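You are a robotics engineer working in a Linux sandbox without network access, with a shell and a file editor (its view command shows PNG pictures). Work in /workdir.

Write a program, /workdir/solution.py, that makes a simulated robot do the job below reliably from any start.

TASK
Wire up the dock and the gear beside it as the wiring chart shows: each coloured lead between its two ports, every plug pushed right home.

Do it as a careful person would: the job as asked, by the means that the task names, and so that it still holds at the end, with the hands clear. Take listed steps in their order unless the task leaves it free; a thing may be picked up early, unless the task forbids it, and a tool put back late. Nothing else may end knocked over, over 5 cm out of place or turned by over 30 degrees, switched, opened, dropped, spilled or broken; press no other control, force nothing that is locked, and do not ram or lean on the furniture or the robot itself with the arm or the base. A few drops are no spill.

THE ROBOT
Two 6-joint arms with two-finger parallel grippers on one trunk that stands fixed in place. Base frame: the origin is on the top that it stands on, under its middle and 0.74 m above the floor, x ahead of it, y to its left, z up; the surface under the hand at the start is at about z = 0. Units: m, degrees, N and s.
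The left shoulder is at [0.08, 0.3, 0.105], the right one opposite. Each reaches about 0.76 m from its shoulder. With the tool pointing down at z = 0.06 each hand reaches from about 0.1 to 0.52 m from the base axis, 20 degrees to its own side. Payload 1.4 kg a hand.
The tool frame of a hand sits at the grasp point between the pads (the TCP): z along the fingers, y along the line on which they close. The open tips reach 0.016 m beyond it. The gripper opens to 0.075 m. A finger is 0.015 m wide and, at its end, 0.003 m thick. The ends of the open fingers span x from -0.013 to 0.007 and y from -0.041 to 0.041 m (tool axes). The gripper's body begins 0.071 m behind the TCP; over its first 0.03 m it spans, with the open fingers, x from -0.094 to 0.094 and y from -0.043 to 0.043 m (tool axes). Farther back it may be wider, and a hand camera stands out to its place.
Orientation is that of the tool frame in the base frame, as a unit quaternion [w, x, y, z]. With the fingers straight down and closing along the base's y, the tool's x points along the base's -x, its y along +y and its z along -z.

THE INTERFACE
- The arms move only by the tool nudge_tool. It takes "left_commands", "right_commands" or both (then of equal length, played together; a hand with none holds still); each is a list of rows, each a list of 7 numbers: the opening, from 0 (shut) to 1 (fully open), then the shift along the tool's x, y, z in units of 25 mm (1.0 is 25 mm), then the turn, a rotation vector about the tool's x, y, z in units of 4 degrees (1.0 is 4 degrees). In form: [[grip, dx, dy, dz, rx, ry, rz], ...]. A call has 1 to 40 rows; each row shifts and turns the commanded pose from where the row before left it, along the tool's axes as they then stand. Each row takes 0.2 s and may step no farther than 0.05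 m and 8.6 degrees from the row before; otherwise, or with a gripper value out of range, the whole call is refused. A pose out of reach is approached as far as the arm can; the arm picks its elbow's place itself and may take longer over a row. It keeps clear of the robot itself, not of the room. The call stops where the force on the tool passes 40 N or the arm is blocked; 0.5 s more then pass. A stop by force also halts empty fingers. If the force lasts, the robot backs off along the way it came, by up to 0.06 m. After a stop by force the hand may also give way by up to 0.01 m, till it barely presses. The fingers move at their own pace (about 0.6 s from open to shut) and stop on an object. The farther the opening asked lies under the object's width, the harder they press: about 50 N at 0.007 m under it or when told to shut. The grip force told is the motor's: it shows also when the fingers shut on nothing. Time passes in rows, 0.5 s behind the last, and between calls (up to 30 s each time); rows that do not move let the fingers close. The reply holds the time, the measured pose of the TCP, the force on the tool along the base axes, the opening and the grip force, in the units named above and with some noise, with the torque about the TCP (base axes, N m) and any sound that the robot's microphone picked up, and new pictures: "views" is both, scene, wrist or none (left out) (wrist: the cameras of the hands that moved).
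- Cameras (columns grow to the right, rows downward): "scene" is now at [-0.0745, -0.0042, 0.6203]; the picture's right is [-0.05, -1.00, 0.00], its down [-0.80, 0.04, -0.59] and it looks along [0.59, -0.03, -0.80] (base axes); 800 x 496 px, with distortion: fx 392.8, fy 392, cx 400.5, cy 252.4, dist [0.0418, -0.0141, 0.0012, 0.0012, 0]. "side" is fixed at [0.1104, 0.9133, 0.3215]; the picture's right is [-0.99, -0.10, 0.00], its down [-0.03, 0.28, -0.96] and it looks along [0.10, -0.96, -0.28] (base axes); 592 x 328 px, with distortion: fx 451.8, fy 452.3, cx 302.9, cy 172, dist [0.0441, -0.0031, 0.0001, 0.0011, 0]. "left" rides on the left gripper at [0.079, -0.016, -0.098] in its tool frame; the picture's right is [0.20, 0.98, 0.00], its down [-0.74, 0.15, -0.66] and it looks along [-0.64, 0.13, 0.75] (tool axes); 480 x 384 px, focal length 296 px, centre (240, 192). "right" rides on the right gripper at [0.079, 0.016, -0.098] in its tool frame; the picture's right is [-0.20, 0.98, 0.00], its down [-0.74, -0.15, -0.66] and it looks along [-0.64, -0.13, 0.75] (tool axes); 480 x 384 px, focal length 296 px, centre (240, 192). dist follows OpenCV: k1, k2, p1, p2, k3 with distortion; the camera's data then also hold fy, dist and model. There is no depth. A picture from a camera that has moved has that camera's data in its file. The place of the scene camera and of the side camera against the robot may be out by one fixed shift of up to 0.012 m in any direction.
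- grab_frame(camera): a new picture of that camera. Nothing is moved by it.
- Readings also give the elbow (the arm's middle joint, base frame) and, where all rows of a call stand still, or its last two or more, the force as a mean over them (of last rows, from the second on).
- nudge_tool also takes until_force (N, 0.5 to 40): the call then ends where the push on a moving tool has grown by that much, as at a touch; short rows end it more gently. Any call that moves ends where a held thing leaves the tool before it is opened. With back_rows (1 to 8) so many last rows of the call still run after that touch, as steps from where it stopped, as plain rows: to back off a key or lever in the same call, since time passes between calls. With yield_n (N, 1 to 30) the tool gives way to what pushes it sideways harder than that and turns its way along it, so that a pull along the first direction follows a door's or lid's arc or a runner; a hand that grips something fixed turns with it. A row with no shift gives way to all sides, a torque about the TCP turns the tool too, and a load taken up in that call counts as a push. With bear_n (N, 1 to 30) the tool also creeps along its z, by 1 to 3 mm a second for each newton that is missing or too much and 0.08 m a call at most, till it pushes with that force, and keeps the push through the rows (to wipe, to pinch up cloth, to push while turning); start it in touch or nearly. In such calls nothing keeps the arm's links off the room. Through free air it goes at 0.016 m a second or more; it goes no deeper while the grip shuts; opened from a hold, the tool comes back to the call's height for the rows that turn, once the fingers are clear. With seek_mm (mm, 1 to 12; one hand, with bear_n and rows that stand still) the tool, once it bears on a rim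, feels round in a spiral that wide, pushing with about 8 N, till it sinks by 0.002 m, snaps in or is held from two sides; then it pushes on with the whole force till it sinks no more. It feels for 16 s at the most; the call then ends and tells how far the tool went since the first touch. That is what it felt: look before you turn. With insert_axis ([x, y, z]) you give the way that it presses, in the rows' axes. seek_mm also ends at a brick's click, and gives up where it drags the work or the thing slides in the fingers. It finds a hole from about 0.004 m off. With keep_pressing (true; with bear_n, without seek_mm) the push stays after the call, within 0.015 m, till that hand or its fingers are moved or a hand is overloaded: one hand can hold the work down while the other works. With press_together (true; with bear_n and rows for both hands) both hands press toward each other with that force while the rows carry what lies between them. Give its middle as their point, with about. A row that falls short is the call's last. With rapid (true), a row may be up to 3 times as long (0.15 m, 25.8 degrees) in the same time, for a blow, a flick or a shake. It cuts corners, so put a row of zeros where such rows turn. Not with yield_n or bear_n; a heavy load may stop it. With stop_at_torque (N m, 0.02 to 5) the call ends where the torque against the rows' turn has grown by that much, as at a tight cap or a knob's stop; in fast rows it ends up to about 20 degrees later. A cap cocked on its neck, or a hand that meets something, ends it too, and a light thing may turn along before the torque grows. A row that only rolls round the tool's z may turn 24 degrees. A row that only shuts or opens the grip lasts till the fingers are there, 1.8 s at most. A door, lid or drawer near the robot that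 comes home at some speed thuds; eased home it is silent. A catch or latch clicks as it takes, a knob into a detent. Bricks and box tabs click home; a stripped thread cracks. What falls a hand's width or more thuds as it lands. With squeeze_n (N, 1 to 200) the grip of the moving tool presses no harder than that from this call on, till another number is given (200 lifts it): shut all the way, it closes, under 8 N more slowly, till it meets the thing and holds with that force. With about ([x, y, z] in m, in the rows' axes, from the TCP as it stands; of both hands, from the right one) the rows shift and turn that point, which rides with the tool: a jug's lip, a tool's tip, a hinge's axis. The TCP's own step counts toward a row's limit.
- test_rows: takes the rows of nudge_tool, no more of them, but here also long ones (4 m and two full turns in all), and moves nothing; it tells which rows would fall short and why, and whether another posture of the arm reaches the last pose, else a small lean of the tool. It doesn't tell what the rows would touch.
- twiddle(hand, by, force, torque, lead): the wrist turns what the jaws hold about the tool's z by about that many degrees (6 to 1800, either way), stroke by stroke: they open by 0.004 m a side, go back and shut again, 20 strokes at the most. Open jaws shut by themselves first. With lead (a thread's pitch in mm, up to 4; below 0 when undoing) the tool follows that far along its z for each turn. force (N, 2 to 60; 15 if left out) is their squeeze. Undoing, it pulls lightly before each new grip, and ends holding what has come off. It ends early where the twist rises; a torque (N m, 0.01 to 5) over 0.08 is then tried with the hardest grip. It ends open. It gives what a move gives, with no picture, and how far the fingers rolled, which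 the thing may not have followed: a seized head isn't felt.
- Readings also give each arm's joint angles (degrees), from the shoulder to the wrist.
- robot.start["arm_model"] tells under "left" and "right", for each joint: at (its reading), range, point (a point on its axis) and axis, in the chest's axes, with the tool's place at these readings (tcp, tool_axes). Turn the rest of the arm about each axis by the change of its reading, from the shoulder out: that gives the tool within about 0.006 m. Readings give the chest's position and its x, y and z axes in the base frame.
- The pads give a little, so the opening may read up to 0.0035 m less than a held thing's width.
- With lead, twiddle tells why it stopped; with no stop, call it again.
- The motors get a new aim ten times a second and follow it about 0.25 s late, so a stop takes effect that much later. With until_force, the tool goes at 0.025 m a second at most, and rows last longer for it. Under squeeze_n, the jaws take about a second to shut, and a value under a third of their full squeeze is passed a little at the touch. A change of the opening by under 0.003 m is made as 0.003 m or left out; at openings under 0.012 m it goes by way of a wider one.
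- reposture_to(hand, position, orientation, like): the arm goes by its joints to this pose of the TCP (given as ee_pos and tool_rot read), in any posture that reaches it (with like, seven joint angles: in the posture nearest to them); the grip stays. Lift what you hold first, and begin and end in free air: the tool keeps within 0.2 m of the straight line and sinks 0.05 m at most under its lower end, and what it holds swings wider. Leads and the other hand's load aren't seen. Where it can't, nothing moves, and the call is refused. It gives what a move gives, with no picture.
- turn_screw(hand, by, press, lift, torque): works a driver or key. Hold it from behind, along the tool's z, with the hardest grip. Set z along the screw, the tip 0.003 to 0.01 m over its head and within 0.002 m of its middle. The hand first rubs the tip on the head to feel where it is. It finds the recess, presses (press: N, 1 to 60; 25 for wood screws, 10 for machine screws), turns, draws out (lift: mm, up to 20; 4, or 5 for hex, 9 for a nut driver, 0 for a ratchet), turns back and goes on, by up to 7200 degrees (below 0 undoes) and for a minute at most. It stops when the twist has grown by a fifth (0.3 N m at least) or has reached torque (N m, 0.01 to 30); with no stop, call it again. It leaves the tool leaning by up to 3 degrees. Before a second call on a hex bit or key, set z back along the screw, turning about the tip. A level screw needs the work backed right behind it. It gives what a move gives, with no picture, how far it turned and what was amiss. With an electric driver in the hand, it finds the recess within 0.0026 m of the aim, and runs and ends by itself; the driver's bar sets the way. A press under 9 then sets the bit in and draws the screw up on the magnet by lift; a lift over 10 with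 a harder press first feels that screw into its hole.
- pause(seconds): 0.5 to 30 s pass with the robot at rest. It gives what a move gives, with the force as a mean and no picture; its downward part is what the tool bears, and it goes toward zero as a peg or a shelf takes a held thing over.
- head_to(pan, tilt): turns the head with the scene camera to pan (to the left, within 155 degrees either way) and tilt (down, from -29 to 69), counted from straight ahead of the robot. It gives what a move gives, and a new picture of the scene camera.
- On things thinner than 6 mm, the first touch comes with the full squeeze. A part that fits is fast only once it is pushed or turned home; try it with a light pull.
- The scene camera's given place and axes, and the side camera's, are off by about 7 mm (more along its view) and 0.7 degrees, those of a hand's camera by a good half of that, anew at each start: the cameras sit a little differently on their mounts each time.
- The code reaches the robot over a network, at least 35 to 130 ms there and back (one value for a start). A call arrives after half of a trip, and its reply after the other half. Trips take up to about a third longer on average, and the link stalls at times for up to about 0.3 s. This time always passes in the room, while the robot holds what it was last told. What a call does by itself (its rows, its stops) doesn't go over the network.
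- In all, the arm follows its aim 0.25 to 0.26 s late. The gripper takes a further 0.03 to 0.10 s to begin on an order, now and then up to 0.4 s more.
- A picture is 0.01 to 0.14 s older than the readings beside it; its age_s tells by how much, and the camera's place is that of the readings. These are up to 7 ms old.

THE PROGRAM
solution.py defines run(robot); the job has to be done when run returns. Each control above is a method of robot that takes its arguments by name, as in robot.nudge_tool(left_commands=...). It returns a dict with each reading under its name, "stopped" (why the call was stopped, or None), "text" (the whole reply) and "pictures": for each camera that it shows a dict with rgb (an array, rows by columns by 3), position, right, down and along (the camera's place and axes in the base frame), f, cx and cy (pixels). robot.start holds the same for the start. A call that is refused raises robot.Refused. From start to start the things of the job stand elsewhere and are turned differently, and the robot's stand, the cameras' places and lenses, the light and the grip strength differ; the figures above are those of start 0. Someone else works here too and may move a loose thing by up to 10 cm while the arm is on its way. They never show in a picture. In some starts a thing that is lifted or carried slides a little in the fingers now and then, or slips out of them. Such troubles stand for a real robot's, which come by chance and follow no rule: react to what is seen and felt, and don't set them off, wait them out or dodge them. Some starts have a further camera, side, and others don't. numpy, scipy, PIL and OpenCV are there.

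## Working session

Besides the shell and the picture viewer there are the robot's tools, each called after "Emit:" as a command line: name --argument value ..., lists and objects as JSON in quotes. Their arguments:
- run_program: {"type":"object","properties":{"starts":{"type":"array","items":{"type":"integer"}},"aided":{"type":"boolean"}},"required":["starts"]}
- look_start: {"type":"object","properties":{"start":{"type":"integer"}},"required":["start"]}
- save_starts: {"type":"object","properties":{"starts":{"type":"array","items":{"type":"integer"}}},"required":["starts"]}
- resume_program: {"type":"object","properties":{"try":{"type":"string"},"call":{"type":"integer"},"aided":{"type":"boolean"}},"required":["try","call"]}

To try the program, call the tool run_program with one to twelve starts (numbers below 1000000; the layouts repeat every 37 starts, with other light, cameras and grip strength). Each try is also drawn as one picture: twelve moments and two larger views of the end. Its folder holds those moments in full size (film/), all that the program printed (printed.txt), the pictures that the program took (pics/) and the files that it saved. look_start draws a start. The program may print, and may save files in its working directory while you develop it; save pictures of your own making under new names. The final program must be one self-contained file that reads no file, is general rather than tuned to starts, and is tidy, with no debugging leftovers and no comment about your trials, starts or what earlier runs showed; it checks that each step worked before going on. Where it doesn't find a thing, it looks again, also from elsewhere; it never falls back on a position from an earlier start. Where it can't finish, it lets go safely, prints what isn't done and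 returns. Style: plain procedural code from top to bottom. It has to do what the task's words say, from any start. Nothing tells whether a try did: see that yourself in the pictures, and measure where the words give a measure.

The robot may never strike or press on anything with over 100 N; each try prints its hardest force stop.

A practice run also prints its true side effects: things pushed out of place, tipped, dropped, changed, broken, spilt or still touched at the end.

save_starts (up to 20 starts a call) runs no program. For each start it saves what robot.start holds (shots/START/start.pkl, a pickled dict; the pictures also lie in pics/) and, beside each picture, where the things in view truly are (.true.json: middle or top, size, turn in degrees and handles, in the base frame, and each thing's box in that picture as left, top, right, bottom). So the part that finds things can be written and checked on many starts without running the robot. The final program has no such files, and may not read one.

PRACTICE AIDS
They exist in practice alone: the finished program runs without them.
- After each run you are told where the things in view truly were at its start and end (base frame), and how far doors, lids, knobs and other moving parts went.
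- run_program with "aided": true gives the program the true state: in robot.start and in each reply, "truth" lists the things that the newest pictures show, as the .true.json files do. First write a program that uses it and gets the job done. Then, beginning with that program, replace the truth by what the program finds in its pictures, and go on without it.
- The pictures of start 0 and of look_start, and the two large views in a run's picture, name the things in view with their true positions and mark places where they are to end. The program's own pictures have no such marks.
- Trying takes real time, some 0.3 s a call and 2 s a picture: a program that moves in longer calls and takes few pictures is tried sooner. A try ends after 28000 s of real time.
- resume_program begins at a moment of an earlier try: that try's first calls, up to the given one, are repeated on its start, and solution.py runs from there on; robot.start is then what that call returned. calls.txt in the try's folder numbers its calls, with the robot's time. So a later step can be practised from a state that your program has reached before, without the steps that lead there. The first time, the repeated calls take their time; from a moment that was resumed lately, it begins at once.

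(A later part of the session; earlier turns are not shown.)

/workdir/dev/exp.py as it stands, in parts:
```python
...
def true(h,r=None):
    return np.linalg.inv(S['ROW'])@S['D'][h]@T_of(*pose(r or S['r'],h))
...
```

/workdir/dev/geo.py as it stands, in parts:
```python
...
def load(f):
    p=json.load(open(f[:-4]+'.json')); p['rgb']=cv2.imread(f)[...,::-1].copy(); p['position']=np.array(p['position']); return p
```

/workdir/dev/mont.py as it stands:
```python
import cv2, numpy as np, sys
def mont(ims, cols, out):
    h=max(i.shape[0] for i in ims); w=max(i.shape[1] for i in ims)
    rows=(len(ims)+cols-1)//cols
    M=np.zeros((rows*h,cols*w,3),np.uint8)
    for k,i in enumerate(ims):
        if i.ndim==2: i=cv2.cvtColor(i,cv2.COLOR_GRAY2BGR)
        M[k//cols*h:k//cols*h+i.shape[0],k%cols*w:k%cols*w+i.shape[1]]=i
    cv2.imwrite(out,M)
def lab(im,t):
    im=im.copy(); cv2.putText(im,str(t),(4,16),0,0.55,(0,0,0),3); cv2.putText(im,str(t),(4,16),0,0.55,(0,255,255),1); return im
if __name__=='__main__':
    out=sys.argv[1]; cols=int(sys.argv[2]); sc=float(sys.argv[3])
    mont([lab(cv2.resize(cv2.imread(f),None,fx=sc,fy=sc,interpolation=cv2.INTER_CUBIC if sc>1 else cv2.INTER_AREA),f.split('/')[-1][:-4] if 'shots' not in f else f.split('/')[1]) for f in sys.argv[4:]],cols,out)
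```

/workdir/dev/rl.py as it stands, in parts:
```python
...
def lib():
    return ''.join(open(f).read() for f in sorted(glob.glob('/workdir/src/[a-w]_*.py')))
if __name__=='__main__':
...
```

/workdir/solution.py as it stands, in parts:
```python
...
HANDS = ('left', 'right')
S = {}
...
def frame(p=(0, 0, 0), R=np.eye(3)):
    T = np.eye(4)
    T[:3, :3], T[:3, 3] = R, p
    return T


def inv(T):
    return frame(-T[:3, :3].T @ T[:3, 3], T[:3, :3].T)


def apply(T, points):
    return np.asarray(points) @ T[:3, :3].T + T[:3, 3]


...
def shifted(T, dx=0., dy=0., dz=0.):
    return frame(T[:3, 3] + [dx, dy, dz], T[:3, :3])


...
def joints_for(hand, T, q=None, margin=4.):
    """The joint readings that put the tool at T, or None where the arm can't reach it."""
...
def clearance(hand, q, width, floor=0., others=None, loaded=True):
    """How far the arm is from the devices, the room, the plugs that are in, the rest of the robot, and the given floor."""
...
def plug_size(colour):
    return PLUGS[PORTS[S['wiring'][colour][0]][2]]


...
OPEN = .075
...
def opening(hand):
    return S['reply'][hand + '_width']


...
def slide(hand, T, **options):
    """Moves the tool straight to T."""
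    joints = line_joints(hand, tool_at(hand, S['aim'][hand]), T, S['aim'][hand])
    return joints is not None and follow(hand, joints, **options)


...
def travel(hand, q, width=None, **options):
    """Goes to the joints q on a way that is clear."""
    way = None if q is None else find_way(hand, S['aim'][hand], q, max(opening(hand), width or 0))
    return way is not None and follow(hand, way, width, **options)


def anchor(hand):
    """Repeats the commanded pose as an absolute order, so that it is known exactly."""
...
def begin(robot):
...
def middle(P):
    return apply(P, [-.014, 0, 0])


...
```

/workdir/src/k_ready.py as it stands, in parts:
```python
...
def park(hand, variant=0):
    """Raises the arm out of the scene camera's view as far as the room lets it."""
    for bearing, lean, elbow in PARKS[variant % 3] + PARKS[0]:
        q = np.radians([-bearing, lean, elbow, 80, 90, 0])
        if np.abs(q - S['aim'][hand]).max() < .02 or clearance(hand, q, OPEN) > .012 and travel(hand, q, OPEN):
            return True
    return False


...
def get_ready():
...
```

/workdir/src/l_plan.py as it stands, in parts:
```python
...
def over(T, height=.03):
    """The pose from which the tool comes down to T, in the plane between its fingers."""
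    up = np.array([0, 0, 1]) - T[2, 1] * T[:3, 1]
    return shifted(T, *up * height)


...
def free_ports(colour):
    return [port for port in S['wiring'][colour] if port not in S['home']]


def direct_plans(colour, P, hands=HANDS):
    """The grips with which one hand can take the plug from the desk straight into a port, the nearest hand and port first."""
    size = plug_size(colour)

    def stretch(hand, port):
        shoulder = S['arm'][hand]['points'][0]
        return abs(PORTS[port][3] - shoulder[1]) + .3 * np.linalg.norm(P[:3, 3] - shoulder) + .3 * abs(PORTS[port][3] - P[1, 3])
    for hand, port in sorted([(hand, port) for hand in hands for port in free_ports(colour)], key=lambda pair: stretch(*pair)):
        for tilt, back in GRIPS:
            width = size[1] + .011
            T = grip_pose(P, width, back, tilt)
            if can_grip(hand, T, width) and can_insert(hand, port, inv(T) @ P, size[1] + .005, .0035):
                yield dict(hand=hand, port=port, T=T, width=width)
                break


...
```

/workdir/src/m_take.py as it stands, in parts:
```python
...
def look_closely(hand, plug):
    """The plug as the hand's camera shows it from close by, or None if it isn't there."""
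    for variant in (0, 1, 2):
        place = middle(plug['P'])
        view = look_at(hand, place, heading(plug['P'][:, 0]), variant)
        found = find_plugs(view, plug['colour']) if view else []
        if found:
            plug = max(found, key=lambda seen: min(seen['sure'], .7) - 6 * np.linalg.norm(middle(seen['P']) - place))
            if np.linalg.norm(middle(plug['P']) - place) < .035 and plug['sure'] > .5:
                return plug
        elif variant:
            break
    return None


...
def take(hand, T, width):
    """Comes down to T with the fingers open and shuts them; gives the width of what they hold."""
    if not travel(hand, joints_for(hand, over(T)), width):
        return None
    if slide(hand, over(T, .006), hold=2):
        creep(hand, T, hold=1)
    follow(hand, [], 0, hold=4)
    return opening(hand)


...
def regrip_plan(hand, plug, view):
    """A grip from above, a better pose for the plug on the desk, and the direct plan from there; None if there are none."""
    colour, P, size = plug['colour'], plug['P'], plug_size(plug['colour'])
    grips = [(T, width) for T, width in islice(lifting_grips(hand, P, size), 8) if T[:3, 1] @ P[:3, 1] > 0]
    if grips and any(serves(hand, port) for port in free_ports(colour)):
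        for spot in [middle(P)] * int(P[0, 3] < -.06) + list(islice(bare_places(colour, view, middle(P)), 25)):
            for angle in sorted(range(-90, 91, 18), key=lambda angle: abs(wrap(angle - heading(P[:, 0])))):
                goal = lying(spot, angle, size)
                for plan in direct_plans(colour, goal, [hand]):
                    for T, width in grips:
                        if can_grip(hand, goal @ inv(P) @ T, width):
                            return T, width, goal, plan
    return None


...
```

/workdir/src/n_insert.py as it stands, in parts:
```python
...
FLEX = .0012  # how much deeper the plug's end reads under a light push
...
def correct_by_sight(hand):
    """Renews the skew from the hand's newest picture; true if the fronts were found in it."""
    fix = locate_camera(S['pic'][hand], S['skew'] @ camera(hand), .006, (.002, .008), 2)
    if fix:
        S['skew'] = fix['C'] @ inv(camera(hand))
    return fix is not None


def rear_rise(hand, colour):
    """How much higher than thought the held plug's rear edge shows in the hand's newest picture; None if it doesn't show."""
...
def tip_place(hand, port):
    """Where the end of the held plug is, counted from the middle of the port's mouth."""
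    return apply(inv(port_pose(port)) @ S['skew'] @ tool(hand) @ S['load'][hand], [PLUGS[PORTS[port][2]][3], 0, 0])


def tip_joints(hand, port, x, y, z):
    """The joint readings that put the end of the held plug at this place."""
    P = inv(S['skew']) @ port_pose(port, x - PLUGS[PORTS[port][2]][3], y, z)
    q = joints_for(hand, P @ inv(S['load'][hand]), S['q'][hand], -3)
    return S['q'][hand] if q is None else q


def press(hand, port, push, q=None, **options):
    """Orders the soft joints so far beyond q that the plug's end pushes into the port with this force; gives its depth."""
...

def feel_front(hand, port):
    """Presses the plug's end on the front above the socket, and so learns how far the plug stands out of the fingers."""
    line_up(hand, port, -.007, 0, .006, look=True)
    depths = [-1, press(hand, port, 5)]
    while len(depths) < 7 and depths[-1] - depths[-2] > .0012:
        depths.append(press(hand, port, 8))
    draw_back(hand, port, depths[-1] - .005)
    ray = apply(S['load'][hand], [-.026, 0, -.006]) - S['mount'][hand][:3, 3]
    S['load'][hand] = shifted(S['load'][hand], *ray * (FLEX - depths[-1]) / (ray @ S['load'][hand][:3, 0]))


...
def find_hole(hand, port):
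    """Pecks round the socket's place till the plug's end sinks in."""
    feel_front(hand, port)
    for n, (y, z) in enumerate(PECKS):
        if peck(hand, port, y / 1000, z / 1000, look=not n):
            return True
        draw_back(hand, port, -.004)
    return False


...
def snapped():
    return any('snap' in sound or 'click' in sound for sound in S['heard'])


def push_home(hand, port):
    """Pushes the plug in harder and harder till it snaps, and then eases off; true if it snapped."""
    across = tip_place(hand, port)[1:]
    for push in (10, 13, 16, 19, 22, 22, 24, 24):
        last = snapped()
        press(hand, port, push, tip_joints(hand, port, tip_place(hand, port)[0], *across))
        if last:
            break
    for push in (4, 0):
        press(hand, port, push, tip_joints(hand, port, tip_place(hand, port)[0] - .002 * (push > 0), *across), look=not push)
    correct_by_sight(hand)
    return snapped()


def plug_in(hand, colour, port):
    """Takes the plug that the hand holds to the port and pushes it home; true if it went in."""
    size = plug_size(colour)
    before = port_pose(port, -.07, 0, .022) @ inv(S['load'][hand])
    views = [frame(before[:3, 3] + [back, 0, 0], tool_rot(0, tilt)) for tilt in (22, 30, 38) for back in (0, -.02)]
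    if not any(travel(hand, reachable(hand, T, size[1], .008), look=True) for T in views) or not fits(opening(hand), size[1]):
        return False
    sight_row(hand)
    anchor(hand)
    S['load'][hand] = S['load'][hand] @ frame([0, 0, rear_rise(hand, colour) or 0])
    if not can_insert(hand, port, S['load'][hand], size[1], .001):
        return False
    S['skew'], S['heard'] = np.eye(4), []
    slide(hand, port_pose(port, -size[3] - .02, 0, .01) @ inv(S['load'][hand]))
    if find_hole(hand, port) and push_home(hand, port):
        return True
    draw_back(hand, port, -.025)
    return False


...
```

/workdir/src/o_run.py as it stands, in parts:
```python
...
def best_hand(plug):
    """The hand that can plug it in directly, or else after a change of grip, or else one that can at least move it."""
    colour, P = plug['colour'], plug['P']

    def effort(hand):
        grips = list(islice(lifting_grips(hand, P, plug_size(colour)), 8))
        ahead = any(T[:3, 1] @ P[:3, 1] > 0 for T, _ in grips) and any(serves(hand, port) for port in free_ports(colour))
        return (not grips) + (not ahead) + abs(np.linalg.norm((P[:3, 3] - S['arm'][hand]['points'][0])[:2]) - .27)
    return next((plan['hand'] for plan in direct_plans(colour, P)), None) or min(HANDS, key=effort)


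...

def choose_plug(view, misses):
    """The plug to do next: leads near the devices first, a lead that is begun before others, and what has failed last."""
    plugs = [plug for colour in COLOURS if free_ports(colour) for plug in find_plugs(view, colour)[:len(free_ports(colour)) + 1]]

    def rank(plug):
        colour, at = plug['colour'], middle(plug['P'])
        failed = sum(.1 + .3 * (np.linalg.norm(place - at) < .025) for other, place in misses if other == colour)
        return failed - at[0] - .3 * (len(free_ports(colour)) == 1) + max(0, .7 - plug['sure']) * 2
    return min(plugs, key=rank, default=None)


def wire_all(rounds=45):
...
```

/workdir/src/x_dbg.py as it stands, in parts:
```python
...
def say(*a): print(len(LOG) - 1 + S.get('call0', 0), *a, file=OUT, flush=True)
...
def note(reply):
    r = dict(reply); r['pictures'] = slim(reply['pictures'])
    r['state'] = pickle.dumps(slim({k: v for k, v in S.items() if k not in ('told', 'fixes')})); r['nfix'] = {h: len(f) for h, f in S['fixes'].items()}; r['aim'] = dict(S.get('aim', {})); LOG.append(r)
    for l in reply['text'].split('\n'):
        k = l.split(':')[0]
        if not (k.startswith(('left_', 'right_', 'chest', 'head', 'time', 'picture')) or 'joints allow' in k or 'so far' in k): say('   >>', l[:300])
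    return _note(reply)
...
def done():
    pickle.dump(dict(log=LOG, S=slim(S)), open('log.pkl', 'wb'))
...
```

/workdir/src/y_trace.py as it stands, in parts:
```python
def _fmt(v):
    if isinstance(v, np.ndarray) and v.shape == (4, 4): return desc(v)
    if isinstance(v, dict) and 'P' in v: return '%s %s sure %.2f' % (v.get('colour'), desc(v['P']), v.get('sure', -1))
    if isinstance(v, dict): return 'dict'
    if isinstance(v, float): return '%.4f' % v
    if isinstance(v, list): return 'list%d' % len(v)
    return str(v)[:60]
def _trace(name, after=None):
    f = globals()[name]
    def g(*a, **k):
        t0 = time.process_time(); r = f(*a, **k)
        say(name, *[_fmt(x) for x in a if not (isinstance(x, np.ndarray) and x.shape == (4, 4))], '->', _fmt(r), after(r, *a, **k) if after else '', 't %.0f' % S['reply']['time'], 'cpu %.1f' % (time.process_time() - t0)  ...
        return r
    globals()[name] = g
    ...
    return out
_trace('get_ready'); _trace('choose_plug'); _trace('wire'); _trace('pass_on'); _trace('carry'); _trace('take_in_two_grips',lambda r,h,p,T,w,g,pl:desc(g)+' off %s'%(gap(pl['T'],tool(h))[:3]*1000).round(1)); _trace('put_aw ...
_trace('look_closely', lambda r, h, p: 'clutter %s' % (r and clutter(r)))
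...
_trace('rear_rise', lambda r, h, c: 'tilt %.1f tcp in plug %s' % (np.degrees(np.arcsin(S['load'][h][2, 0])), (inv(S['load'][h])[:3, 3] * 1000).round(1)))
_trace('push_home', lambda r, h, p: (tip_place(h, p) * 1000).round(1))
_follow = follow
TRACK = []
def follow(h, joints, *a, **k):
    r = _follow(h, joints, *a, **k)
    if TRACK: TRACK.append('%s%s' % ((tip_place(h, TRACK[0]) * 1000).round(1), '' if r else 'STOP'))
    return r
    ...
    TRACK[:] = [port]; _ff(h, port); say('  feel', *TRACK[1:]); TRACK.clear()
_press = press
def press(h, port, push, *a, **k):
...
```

View /workdir/v/a.png

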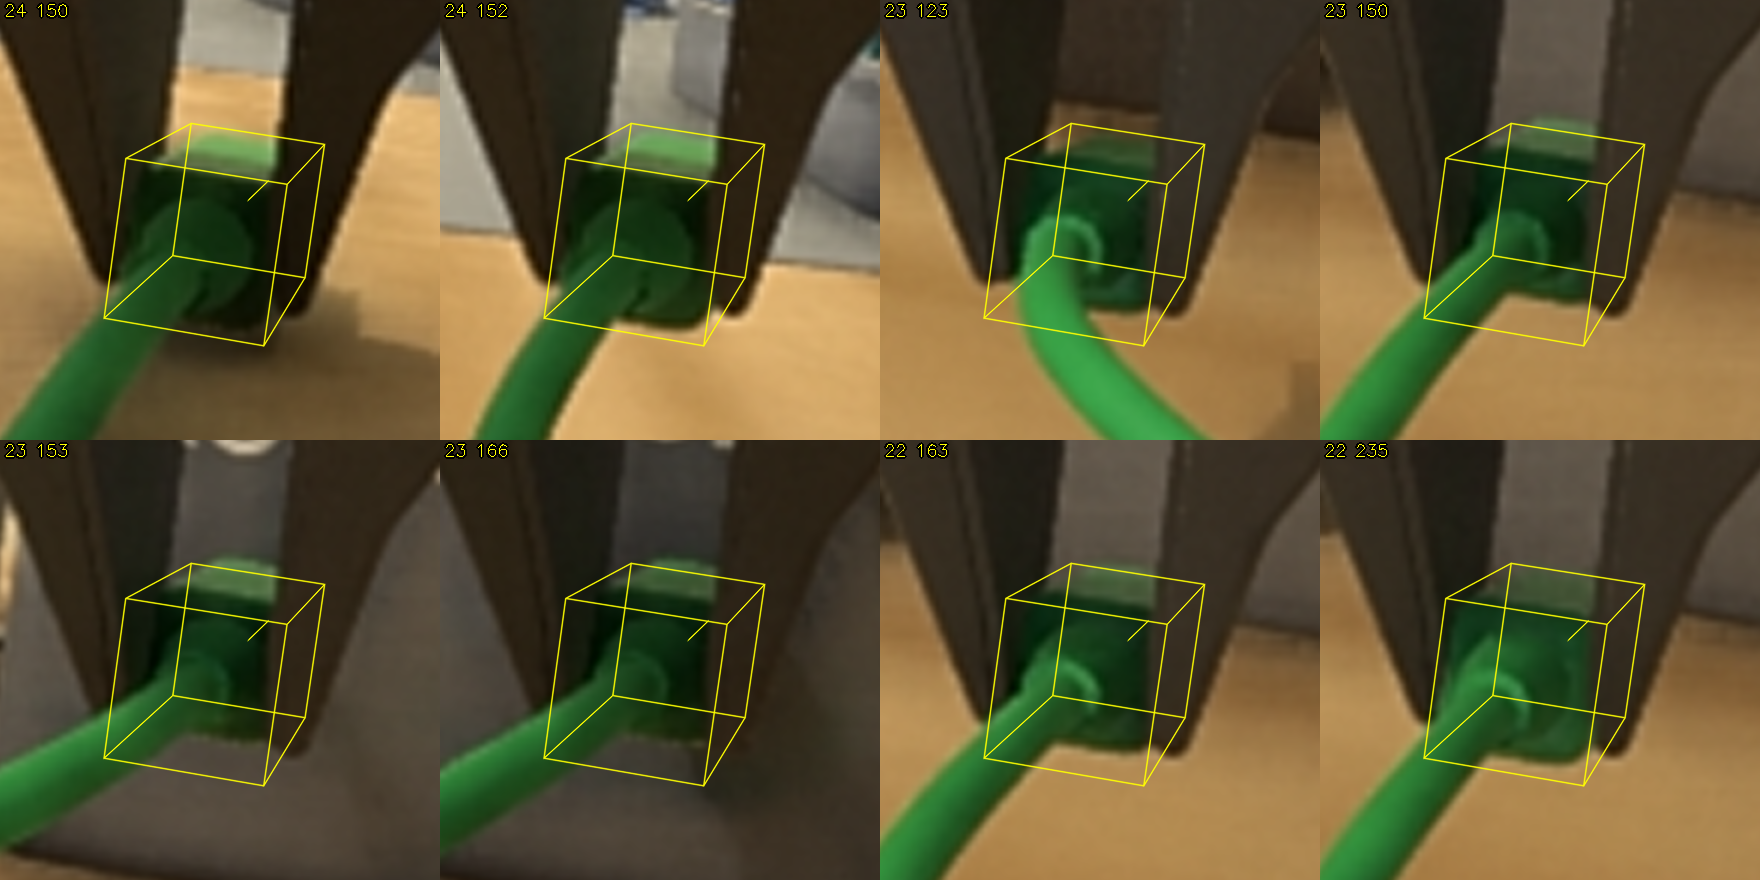

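```bash
cd /workdir; cat > dev/heads.py <<'EOF'
import json,glob,numpy as np
for s in range(37):
    f=glob.glob(f'/workdir/shots/{s}/pics/*scene.true.json') or glob.glob(f'/workdir/shots/{s}/*scene*.true.json')
    T=json.load(open(f[0])); T=T if isinstance(T,list) else T.get('things',T)
    o={}
    for t in T:
        if t['name'].endswith('plug'): o.setdefault(t['name'][:2],[]).append(int(t.get('yaw',0)+90))
    print(s,' '.join(f"{k}{v}" for k,v in o.items()).replace(' ','',0).replace(', ',','))
EOF
python3 dev/heads.py | awk 'NR%2==1'
```

```text
0 gr[123,123] bl[99,99,108,114] re[114,114] ye[91,91]
2 gr[110,110] bl[87,87,65,65] re[115,115] ye[74,74]
4 gr[109,109] bl[83,83,90,90] re[114,114] ye[113,113]
6 gr[116,116] bl[85,85,108,110] re[57,55] ye[99,98]
8 gr[84,84] bl[78,78] re[99,99] ye[63,63] pu[86,87]
10 gr[70,70] bl[94,94,87,87] re[112,112] ye[65,65]
12 gr[90,90] bl[127,127,58,58] re[60,63] ye[102,104]
14 gr[98,98] bl[57,57,86,86] re[79,75] ye[96,94]
16 gr[115,115] bl[103,103,90,90] re[72,72] ye[53,53]
18 gr[52,52] bl[84,84,80,80] re[117,116] ye[74,74]
20 gr[69,64] bl[78,81] re[69,69] ye[91,87] pu[110,110]
22 gr[70,70] bl[71,71,64,64] re[75,63] ye[84,82]
24 gr[58,58] bl[63,63,97,97] re[87,87] ye[92,92]
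26 gr[61,65] bl[96,95,66,66] re[121,121] ye[81,81]
28 gr[89,89] bl[112,112,78,76] re[89,89] ye[71,71]
30 gr[66,66] bl[79,79,89,89] re[106,106] ye[114,114]
32 gr[53,53] bl[96,96,86,86] re[74,75] ye[110,121]
34 gr[69,72] bl[111,115,102,102] re[129,129] ye[84,84]
36 gr[89,88] bl[92,92,89,89] re[67,67] ye[76,76]
```

```bash
cd /workdir; python3 - <<'EOF'
import re
def sub(f,a,b,n=1):
    s=open('/workdir/src/'+f).read(); assert s.count(a)>=1,(f,a); open('/workdir/src/'+f,'w').write(s.replace(a,b) if n==0 else s.replace(a,b,n))
# plans take the plug (colour and ports)
sub('l_plan.py','def direct_plans(colour, P, hands=HANDS):','def direct_plans(plug, P, hands=HANDS):')
sub('l_plan.py','''    size = plug_size(colour)

    def stretch''','''    size = plug_size(plug['colour'])

    def stretch''')
sub('l_plan.py','for port in free_ports(colour)], key',"for port in plug['ports']], key")
sub('m_take.py',"for port in free_ports(colour)):","for port in plug['ports']):")
sub('m_take.py',"for port in free_ports(colour)], key","for port in plug['ports']], key")
sub('m_take.py',"direct_plans(colour, ","direct_plans(plug, ",0)
sub('m_take.py',"            plug = max(found, key=lambda seen: min(seen['sure'], .7) - 6 * np.linalg.norm(middle(seen['P']) - place))","            plug = {**plug, **max(found, key=lambda seen: min(seen['sure'], .7) - 6 * np.linalg.norm(middle(seen['P']) - place))}")
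sub('m_take.py',"joints_for(hand, over(T)), width):\n        return None\n    if slide(hand, over(T, .006), hold=2):","joints_for(hand, over(T)), width, hold=1):\n        return None\n    if slide(hand, over(T, .006), hold=2, step=.012):")
sub('m_take.py',"    follow(hand, [], 0, hold=4)\n    return opening(hand)","    follow(hand, [], 0, hold=5)\n    return opening(hand)")
sub('o_run.py',"for port in free_ports(colour))\n","for port in plug['ports'])\n")
sub('o_run.py',"direct_plans(colour, ","direct_plans(plug, ",0)
sub('o_run.py','''def choose_plug(view, misses):''','''def ports_for(plug, plugs):
    """The ports that this plug may go to: of two plugs side by side the left one takes the left port, or the cord would loop."""
    ports, P = free_ports(plug['colour']), plug['P']
    mates = [inv(P) @ other['P'] for other in plugs if other['colour'] == plug['colour'] and other is not plug and other['sure'] > .5]
    mates = [M for M in mates if M[0, 0] > .3 and np.linalg.norm(M[:2, 3]) < .16]
    return [ports[int(mates[0][1, 3] > 0)]] if mates and len(ports) == 2 else ports


def choose_plug(view, misses):''')
sub('o_run.py','''
    def rank(plug):''','''    for plug in plugs:
        plug['ports'] = ports_for(plug, plugs)

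    def rank(plug):''')
sub('o_run.py',"- .3 * (len(free_ports(colour)) == 1) +","- .3 * (len(free_ports(colour)) == 1) + .1 * len(plug['ports']) +")
sub('k_ready.py','''        if np.abs(q - S['aim'][hand]).max() < .02 or clearance(hand, q, OPEN) > .012 and travel(hand, q, OPEN):
            return True
''','''        if np.abs(q - S['aim'][hand]).max() < .02:
            return True
        if clearance(hand, q, OPEN) > .012 and travel(hand, q, OPEN):
            anchor(hand)
            return True
''')
sub('n_insert.py','''def feel_front(hand, port):''','''def slide_load(hand, by):
    """Takes the held plug to stand out farther by so much, along the line on which the camera sees its rear edge."""
    ray = apply(S['load'][hand], [-.026, 0, -.006]) - S['mount'][hand][:3, 3]
    S['load'][hand] = shifted(S['load'][hand], *ray * by / (ray @ S['load'][hand][:3, 0]))


def feel_front(hand, port):''')
sub('n_insert.py','''    ray = apply(S['load'][hand], [-.026, 0, -.006]) - S['mount'][hand][:3, 3]
    S['load'][hand] = shifted(S['load'][hand], *ray * (FLEX - depths[-1]) / (ray @ S['load'][hand][:3, 0]))
''','''    slide_load(hand, FLEX - depths[-1])
''')
sub('n_insert.py','''    S['load'][hand] = S['load'][hand] @ frame([0, 0, rear_rise(hand, colour) or 0])
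''','''    rise = rear_rise(hand, colour) or .0005
    S['load'][hand] = S['load'][hand] @ frame([0, 0, rise])
    slide_load(hand, .0015 + 4 * max(0, rise - .001))
''')
sub('n_insert.py','''        last = snapped()
        press(hand, port, push, tip_joints(hand, port, tip_place(hand, port)[0], *across))
        if last:
            break
    for push in (4, 0):
        press(hand, port, push, tip_joints(hand, port, tip_place(hand, port)[0] - .002 * (push > 0), *across), look=not push)
    correct_by_sight(hand)
    return snapped()''','''        press(hand, port, push, tip_joints(hand, port, tip_place(hand, port)[0], *across))
        if snapped():
            break
    for push, back in ((15, 0), (4, .002), (0, 0)):
        press(hand, port, push, tip_joints(hand, port, tip_place(hand, port)[0] - back, *across))
    return snapped()''')
sub('n_insert.py',"            return True\n        draw_back","            return True\n        draw_back")
s=open('/workdir/src/y_trace.py').read()
a=s.index("_press = press"); b=s.index("_cbs = ")
s=s[:a]+'''_ph = push_home
def push_home(h, port):
    TRACK[:] = [port]; r = _ph(h, port); say('  push', r, *TRACK[1:]); TRACK.clear(); return r
'''+s[b:]
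s=s.replace("_trace('push_home', lambda r, h, p: (tip_place(h, p) * 1000).round(1))\n","").replace("_trace('wire'); ","").replace("; _trace('find_hole')","").replace("_trace('choose_plug')","_trace('choose_plug', lambda r, v, m: r and r['ports'])")
s=s.replace("say(name, *[_fmt(x) for x in a if not (isinstance(x, np.ndarray) and x.shape == (4, 4))]","say(name, *[_fmt(x) for x in a if not isinstance(x, (np.ndarray, dict, list))]")
open('/workdir/src/y_trace.py','w').write(s)
sub('x_dbg.py',"if not (k.startswith(('left_', 'right_', 'chest', 'head', 'time', 'picture'))","if not (l == 'heard: snap' or k.startswith(('left_', 'right_', 'chest', 'head', 'time', 'picture'))")
EOF
cat > src/t2.py <<'EOF'
def run(robot):
    begin(robot)
    try:
        if get_ready() is None: wire_all(22)
        for hand in HANDS: park(hand)
        print('home', sorted(S['home']))
    finally: done()
EOF
./mk t2.py; python3 -c "import ast;ast.parse(open('solution.py').read())"
```

```text
(no output)
```

Emit:
run_program --starts '[23,2,4]'

```text
start 23: the program ran to its end; ended at 758 s after 529 calls; force stops 0; side effects: none; picture: runs/025_start23/film.png
truly, at the start (base frame, m): green lead middle [0.336, 0.243, 0.003]; green plug middle [0.341, 0.392, 0.006], turned -12.0 degrees; green plug middle [0.39, 0.374, 0.006], turned -12.0 degrees; blue lead middle [0.272, 0.312, 0.003]; blue plug middle [0.245, 0.456, 0.006], turned 1.0 degrees; blue plug middle [0.297, 0.449, 0.006], turned 1.0 degrees; red lead middle [0.382, -0.161, 0.003]; red plug middle [0.351, -0.018, 0.006], turned 2.0 degrees; red plug middle [0.403, -0.024, 0.006], turned 2.0 degrees; yellow lead middle [0.208, -0.02, 0.003]; yellow plug middle [0.26, 0.119, 0.007], turned -31.0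 degrees; yellow plug middle [0.301, 0.086, 0.007], turned -31.0 degrees; black lead middle [0.246, -0.404, 0.004]; black plug middle [0.247, -0.257, 0.007], turned -10.0 degrees; black plug middle [0.295, -0.274, 0.007], turned -11.0 degrees; purple lead middle [0.317, -0.33, 0.003]
truly, at the end (base frame, m): green lead middle [0.332, 0.251, 0.016]; green plug middle [0.458, 0.395, 0.03], turned -66.0 degrees; green plug middle [0.458, 0.165, 0.03], turned -90.0 degrees; blue lead middle [0.341, 0.178, 0.02]; blue plug middle [0.455, 0.275, 0.03], turned -90.0 degrees; blue plug middle [0.455, 0.115, 0.03], turned -90.0 degrees; red lead middle [0.324, -0.042, 0.011]; red plug middle [0.455, 0.065, 0.03], turned -90.0 degrees; red plug middle [0.455, -0.117, 0.03], turned -90.0 degrees; yellow lead middle [0.377, -0.207, 0.021]; yellow plug middle [0.456, 0.013, 0.03], turned -85.0 degrees; yellow plug middle [0.448, -0.432, 0.013], turned -119.0 degrees; black lead middle [0.199, -0.392, 0.004]; black plug middle [0.246, -0.257, 0.007], turned -22.0 degrees; black plug middle [0.257, -0.268, 0.007], turned -19.0 degrees; purple lead middle [0.32, -0.344, 0.011]
home [0, 1, 2, 3, 4, 5, 7, 8, 9, 11]

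start 2: the program ran to its end; ended at 648 s after 447 calls; force stops 0; side effects: none; picture: runs/025_start2/film.png
truly, at the start (base frame, m): green lead middle [0.409, 0.386, 0.003]; green plug middle [0.335, 0.515, 0.006], turned 20.0 degrees; green plug middle [0.386, 0.525, 0.006], turned 20.0 degrees; blue lead middle [0.201, 0.297, 0.003]; blue plug middle [0.183, 0.443, 0.006], turned -3.0 degrees; blue plug middle [0.234, 0.432, 0.006], turned -3.0 degrees; red lead middle [0.411, 0.022, 0.003]; red plug middle [0.346, 0.149, 0.006], turned 25.0 degrees; red plug middle [0.397, 0.164, 0.006], turned 25.0 degrees; yellow lead middle [0.195, -0.085, 0.003]; yellow plug middle [0.211, 0.063, 0.007], turned -16.0 degrees; yellow plug middle [0.258, 0.041, 0.007], turned -16.0 degrees; black lead middle [0.192, -0.262, 0.003]; black plug middle [0.229, -0.12, 0.007], turned -25.0 degrees; black plug middle [0.273, -0.148, 0.007], turned -25.0 degrees; purple lead middle [0.325, -0.311, 0.003]
truly, at the end (base frame, m): green lead middle [0.327, 0.327, 0.012]; green plug middle [0.458, 0.445, 0.03], turned -90.0 degrees; green plug middle [0.458, 0.215, 0.03], turned -90.0 degrees; blue lead middle [0.324, 0.227, 0.012]; blue plug middle [0.455, 0.325, 0.029], turned -90.0 degrees; blue plug middle [0.455, 0.165, 0.03], turned -90.0 degrees; red lead middle [0.349, -0.023, 0.016]; red plug middle [0.455, 0.114, 0.03], turned -88.0 degrees; red plug middle [0.455, -0.067, 0.03], turned -90.0 degrees; yellow lead middle [0.324, -0.047, 0.015]; yellow plug middle [0.458, 0.065, 0.03], turned -90.0 degrees; yellow plug middle [0.457, -0.152, 0.03], turned -90.0 degrees; black lead middle [0.342, -0.148, 0.013]; black plug middle [0.456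, 0.015, 0.03], turned -90.0 degrees; black plug middle [0.456, -0.296, 0.03], turned -90.0 degrees; purple lead middle [0.319, -0.278, 0.011]
home [0, 1, 2, 3, 4, 5, 6, 7, 8, 9, 10, 11]

start 4: the program ran to its end; ended at 908 s after 632 calls; force stops 1, the hardest at 40 N; side effects: none; picture: runs/025_start4/film.png
truly, at the start (base frame, m): green lead middle [0.405, 0.282, 0.003]; green plug middle [0.333, 0.413, 0.006], turned 19.0 degrees; green plug middle [0.385, 0.422, 0.006], turned 19.0 degrees; blue lead middle [0.243, 0.172, 0.003]; blue plug middle [0.236, 0.318, 0.006], turned -7.0 degrees; blue plug middle [0.286, 0.304, 0.006], turned -7.0 degrees; red lead middle [0.4, -0.177, 0.003]; red plug middle [0.326, -0.055, 0.006], turned 24.0 degrees; red plug middle [0.377, -0.041, 0.006], turned 24.0 degrees; yellow lead middle [0.387, -0.051, 0.003]; yellow plug middle [0.305, 0.073, 0.007], turned 23.0 degrees; yellow plug middle [0.356, 0.086, 0.007], turned 23.0 degrees; black lead middle [0.28, -0.288, 0.003]; black plug middle [0.255, -0.143, 0.007], turned 0.0 degrees; black plug middle [0.307, -0.151, 0.007], turned 0.0 degrees; purple lead middle [0.423, -0.363, 0.003]
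truly, at the end (base frame, m): green lead middle [0.347, 0.189, 0.012]; green plug middle [0.458, 0.345, 0.03], turned -89.0 degrees; green plug middle [0.458, 0.115, 0.03], turned -91.0 degrees; blue lead middle [0.348, 0.11, 0.021]; blue plug middle [0.455, 0.225, 0.03], turned -90.0 degrees; blue plug middle [0.452, 0.065, 0.031], turned -90.0 degrees; red lead middle [0.418, -0.305, 0.022]; red plug middle [0.43, -0.11, 0.006], turned -15.0 degrees; red plug middle [0.422, -0.271, 0.013], turned 5.0 degrees; yellow lead middle [0.369, -0.093, 0.003]; yellow plug middle [0.404, -0.006, 0.007], turned -71.0 degrees; yellow plug middle [0.324, 0.047, 0.007], turned 33.0 degrees; black lead middle [0.339, -0.239, 0.011]; black plug middle [0.456, -0.085, 0.03], turned -90.0 degrees; black plug middle [0.455, -0.396, 0.029], turned -90.0 degrees; purple lead middle [0.319, -0.375, 0.01]
home [0, 1, 2, 4, 6, 7, 9, 10, 11]
```

```bash
cd /workdir; ls runs | tail -4
```

```text
024_start23
025_start2
025_start23
025_start4
```

```bash
cd /workdir; cat > lg <<'EOF'
#!/bin/bash
# lg RUN_START [from to]  compact log
d=$(ls -d /workdir/runs/$(printf %03d ${1%_*})_start${1#*_})
awk -v a=${2:-0} -v b=${3:-99999} '$1>=a && $1<=b' $d/dbg.txt | grep -v " sight True" | sed -e 's/ pitch -\?0.0 roll -\?0.0//; s/  */ /g; s/\[ /[/g; s/ \]/]/g; s/\.\]/]/g; s/\. / /g; s/ t [0-9]* *$//' | cut -c1-${W:-170}
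EOF
chmod +x lg; ./lg 25_23 | grep -v "feel\|push True\|rear_rise"
```

```text
64 get_ready -> None
65 choose_plug -> red [-72.4 -74.3 6] yaw 91.9 sure 0.97 [7]
66 look_closely right -> red [-68.2 -73.5 6] yaw 92.2 sure 1.15 clutter 0
70 take right 0.0290 -> 0.0168 off [0.8 0.3 0.8] F [-1 -0 2]
83 peck 0.0 0.3 [-6.6 -1.9 -0.2] [-1.4 0.4 0.6] [0.2 0.2 -0.2] [2.7 -1 1.7] [-4 3 -1]
90 plug_in right red 7 -> True
95 choose_plug -> red [-124.6 -68.9 6] yaw 91.0 sure 0.98 [4]
96 look_closely right -> red [-119.9 -69.5 6] yaw 91.5 sure 1.15 clutter 0
100 take right 0.0290 -> 0.0169 off [-0.4 -0.4 0.5] F [0 -0 4]
113 peck 0.0 0.3 [-5.6 -3.3 1.1] [-1.3 1.1 0.4] [0.6 0.3 0.2] [3.4 -0.8 1.7] [-6 2 -1]
119 plug_in right red 4 -> True
124 choose_plug -> green [-79.7 318.8 6] yaw 77.2 sure 0.94 [2]
125 look_closely left -> green [-78.6 320.4 6] yaw 79.4 sure 1.09 clutter 0
129 take left 0.0230 -> 0.0108 off [0.7 0.7 -0.3] F [-4 1 2]
142 peck 0.0 0.3 [-7.2 1.5 -2.6] [-1.4 1.2 1.3] [1.6 0.6 -0.3] [4.3 1.8 1.9] [-3 -2 0]
149 plug_in left green 2 -> True
154 choose_plug -> green [-162.2 332.2 6] yaw 85.6 sure 0.90 [0]
155 look_closely left -> green [-160.8 334.4 6] yaw 84.9 sure 1.11 clutter 124
159 take left 0.0230 -> 0.0108 off [1.9 1.1 1.6] F [-1 0 1]
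171 peck 0.0 0.3 [-6.9 -2.4 -2.4] [-0.6 0.4 0.1] [0 -0.3 -0.7] [1.3 -1.3 1] [-11 -1 -0]
176 peck 0.0 -0.7 [-7.5 -1.1 -3.3] [-1.8 -1.5 -0.6] [-0 -0.3 -3.3] [1 -1.5 -2.1] [-6 2 4]
181 peck 0.0 1.3 [-5.9 -0.5 1.7] [-1.6 0.2 0.5] [-0.2 -0.4 -1.5] [1.2 -1.2 0.7] [-4 2 -2]
186 peck 0.0 -1.7 [-6 -0.9 -2.1] [-2.9 -0.7 -3.3] [0.2 -0.6 -4] [1.4 -0.7 -2.9] [-6 -1 -0]
191 peck 0.0 2.3 [-5.2 -0.3 1.5] [-1.4 -1.1 3.3] [-0.2 -0.4 0.1] [1.3 -1.3 1.3] [-11 -2 0]
196 peck 1.1 0.3 [-6.8 -0.1 -0] [-3.2 1.1 -0.9] [0.4 -0.3 -3.3] [1.3 -1.2 -2.2] [-11 1 0]
201 peck -1.1 0.3 [-4.3 -1.4 1.2] [-3.3 -2.8 -0.9] [-0.1 -1 -3.1] [1.5 -2 -1] [-7 1 -1]
206 peck 0.0 -2.7 [-6.9 -1 -4] [-1.4 -1.5 -3.2] [-0.3 -0.1 -4.3] [1.5 -2.1 -1.7] [-5 1 1]
211 peck 0.0 3.3 [-4.5 -1.7 3.3] [-2 0.2 3.7] [-0.2 0.1 1.6] [1.4 -1.1 3.5] [-0 2 -1]
216 peck 1.1 -0.9 [-8.9 -1.2 -2.2] [-0.3 2 -1.6] [0.1 0.6 -2.2] [1.3 -0.6 -1] [-9 3 3]
221 peck -1.1 -0.9 [-7.2 -2.7 -3.6] [-1.5 -1.3 0.2] [0.1 -1.5 -3.3] [1.4 -2.5 -1.6] [-10 2 -0]
226 peck 1.1 1.5 [-5.2 1.3 0.1] [-2.1 0.2 2.3] [-0.1 0.4 -1.6] [1.2 -0.3 0.3] [-5 3 -0]
231 peck -1.1 1.5 [-4.3 -1.6 2.3] [-2.3 -1.4 0.8] [-0 -1.1 -0.9] [1.6 -2.1 1.2] [-11 -1 -4]
233 plug_in left green 0 -> False
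237 put_away left green -> None
242 choose_plug -> green [-53 357.6 6] yaw 66.1 sure 0.90 [0]
245 look_closely left -> green [-53.4 361.9 6] yaw 67.1 sure 1.10 clutter 0
249 take left 0.0230 -> 0.0108 off [-0.6 -0.2 0.3] F [-2 -0 3]
262 peck 0.0 0.3 [-8.4 -3.1 -2.3] [-1.3 0.8 0.3] [0.8 0 -0.1] [3.2 -1.3 2.4] [-2 2 -2]
271 plug_in left green 0 -> True
276 choose_plug -> yellow [-181.8 24.9 7] yaw 70.7 sure 0.89 [8]
277 look_closely right -> yellow [-176.3 25.4 7] yaw 68.0 sure 1.05 clutter 0
281 take right 0.0270 -> 0.0150 off [-0 0.1 0.3] F [-2 -1 4]
294 peck 0.0 0.3 [-7.8 -0.3 -1.8] [-1.4 -1.1 0.2] [2.2 -0.3 -0.3] [3.6 -0.5 1.5] [-5 -1 -3]
301 plug_in right yellow 8 -> True
306 choose_plug -> yellow [-235.3 72.8 7] yaw 84.7 sure 0.93 [5]
307 look_closely right -> yellow [-230.6 74.2 7] yaw 84.0 sure 1.06 clutter 0
311 take right 0.0270 -> 0.0150 off [-0.8 1.1 0.5] F [-1 -1 3]
324 peck 0.0 0.3 [-4.8 -2.7 0.8] [-2.3 -2.1 -1.1] [1.8 0 -0] [5 -1.5 1.7] [-4 2 -3]
331 plug_in right yellow 5 -> True
336 choose_plug -> purple [-187.1 -199.8 6.5] yaw 95.1 sure 0.69 [11]
337 look_closely right -> purple [-180.3 -200.8 6.5] yaw 87.5 sure 0.85 clutter 192
341 take right 0.0240 -> 0.0118 off [-0.6 3.4 2] F [3 -1 5]
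343 >> heard: pop
354 peck 0.0 0.3 [-7 3.5 -1.4] [-2 -0.5 -0.3] [-0.2 -0.5 -2.3] [0.7 0.2 -0.5] [-6 -1 -2]
359 peck 0.0 -0.7 [-4.2 0.9 -0.9] [-1.7 0.8 0.3] [-0.4 0.3 -3.3] [0.7 1.3 -1.7] [-9 -2 1]
364 peck 0.0 1.3 [-4.5 0.6 1.9] [-2.5 -0.1 0.1] [1.2 -0.6 1.4] [3.1 -0.8 3.4] [-8 -0 -1]
371 plug_in right purple 11 -> True
376 choose_plug -> purple [-213.4 -238.5 6.5] yaw 93.2 sure 0.93 [9]
377 look_closely right -> purple [-209.8 -239.3 6.5] yaw 94.6 sure 1.13 clutter 0
381 take right 0.0240 -> 0.0118 off [-0.8 -0 0.7] F [-3 -1 2]
394 peck 0.0 0.3 [-8.4 -1.4 -0.6] [-0.7 -0.6 0.2] [1.5 0.1 -0.8] [3.3 0 1.3] [-11 -1 -2]
402 plug_in right purple 9 -> True
407 choose_plug -> blue [-226.7 403.5 6] yaw 88.9 sure 0.66 [1]
408 look_closely left -> blue [-226.9 404 6] yaw 91.7 sure 1.02 clutter 0
412 take left 0.0290 -> 0.0168 off [-0 0.7 -0.7] F [-2 -0 -0]
424 peck 0.0 0.3 [-7.7 1.6 -2.4] [-0.8 -0.6 1.3] [1.8 0.9 0.8] [3.8 1 2.6] [-12 -2 2]
431 plug_in left blue 1 -> True
436 choose_plug -> blue [-175.8 369 6] yaw 82.9 sure 0.62 [3]
437 look_closely left -> blue [-175.9 370.9 6] yaw 87.2 sure 1.04 clutter 0
441 take left 0.0290 -> 0.0168 off [-0.5 0.8 0.1] F [-3 0 1]
454 peck 0.0 0.3 [-6.3 2.7 -1.9] [-0.2 -0.7 1.3] [0.7 -0.3 1.1] [2.8 0.8 2.7] [-8 -1 -1]
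461 plug_in left blue 3 -> True
466 choose_plug -> None None
471 choose_plug -> None None
476 choose_plug -> None None
481 choose_plug -> black [-326.2 -452.2 6.5] yaw -89.9 sure 0.35 [6, 10]
482 >> right hand out of reach, approached as far as the arm can: row 14 (row 14: the arm would meet the robot's body; short by 0.01 m and 4.0 degrees)
484 >> right hand out of reach, approached as far as the arm can: row 2 (row 2: the arm would meet the robot's body; short by 0.005 m and 5.0 degrees)
485 >> right hand out of reach, approached as far as the arm can: row 1 (row 1: the arm would meet the robot's body; short by 0.003 m and 4.0 degrees)
486 >> right hand out of reach, approached as far as the arm can: row 11 (row 11: the arm would meet the robot's body; short by 0.027 m and 5.0 degrees)
488 >> right hand out of reach, approached as far as the arm can: row 9 (row 9: the arm would meet the robot's body; short by 0.012 m and 6.0 degrees)
489 >> right hand out of reach, approached as far as the arm can: row 1 (row 1: the arm would meet the robot's body; short by 0.008 m and 7.0 degrees)
490 look_closely right -> None clutter None
495 choose_plug -> None None
500 choose_plug -> None None
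505 choose_plug -> None None
510 choose_plug -> None None
515 choose_plug -> None None
520 choose_plug -> None None
525 choose_plug -> None None
```

```bash
cd /workdir; rm -f v/a.png; python3 dev/rl.py 25_23 4 1 65 155 162 306 336 337 344 376 466 471 476 481
```

```text
10
```

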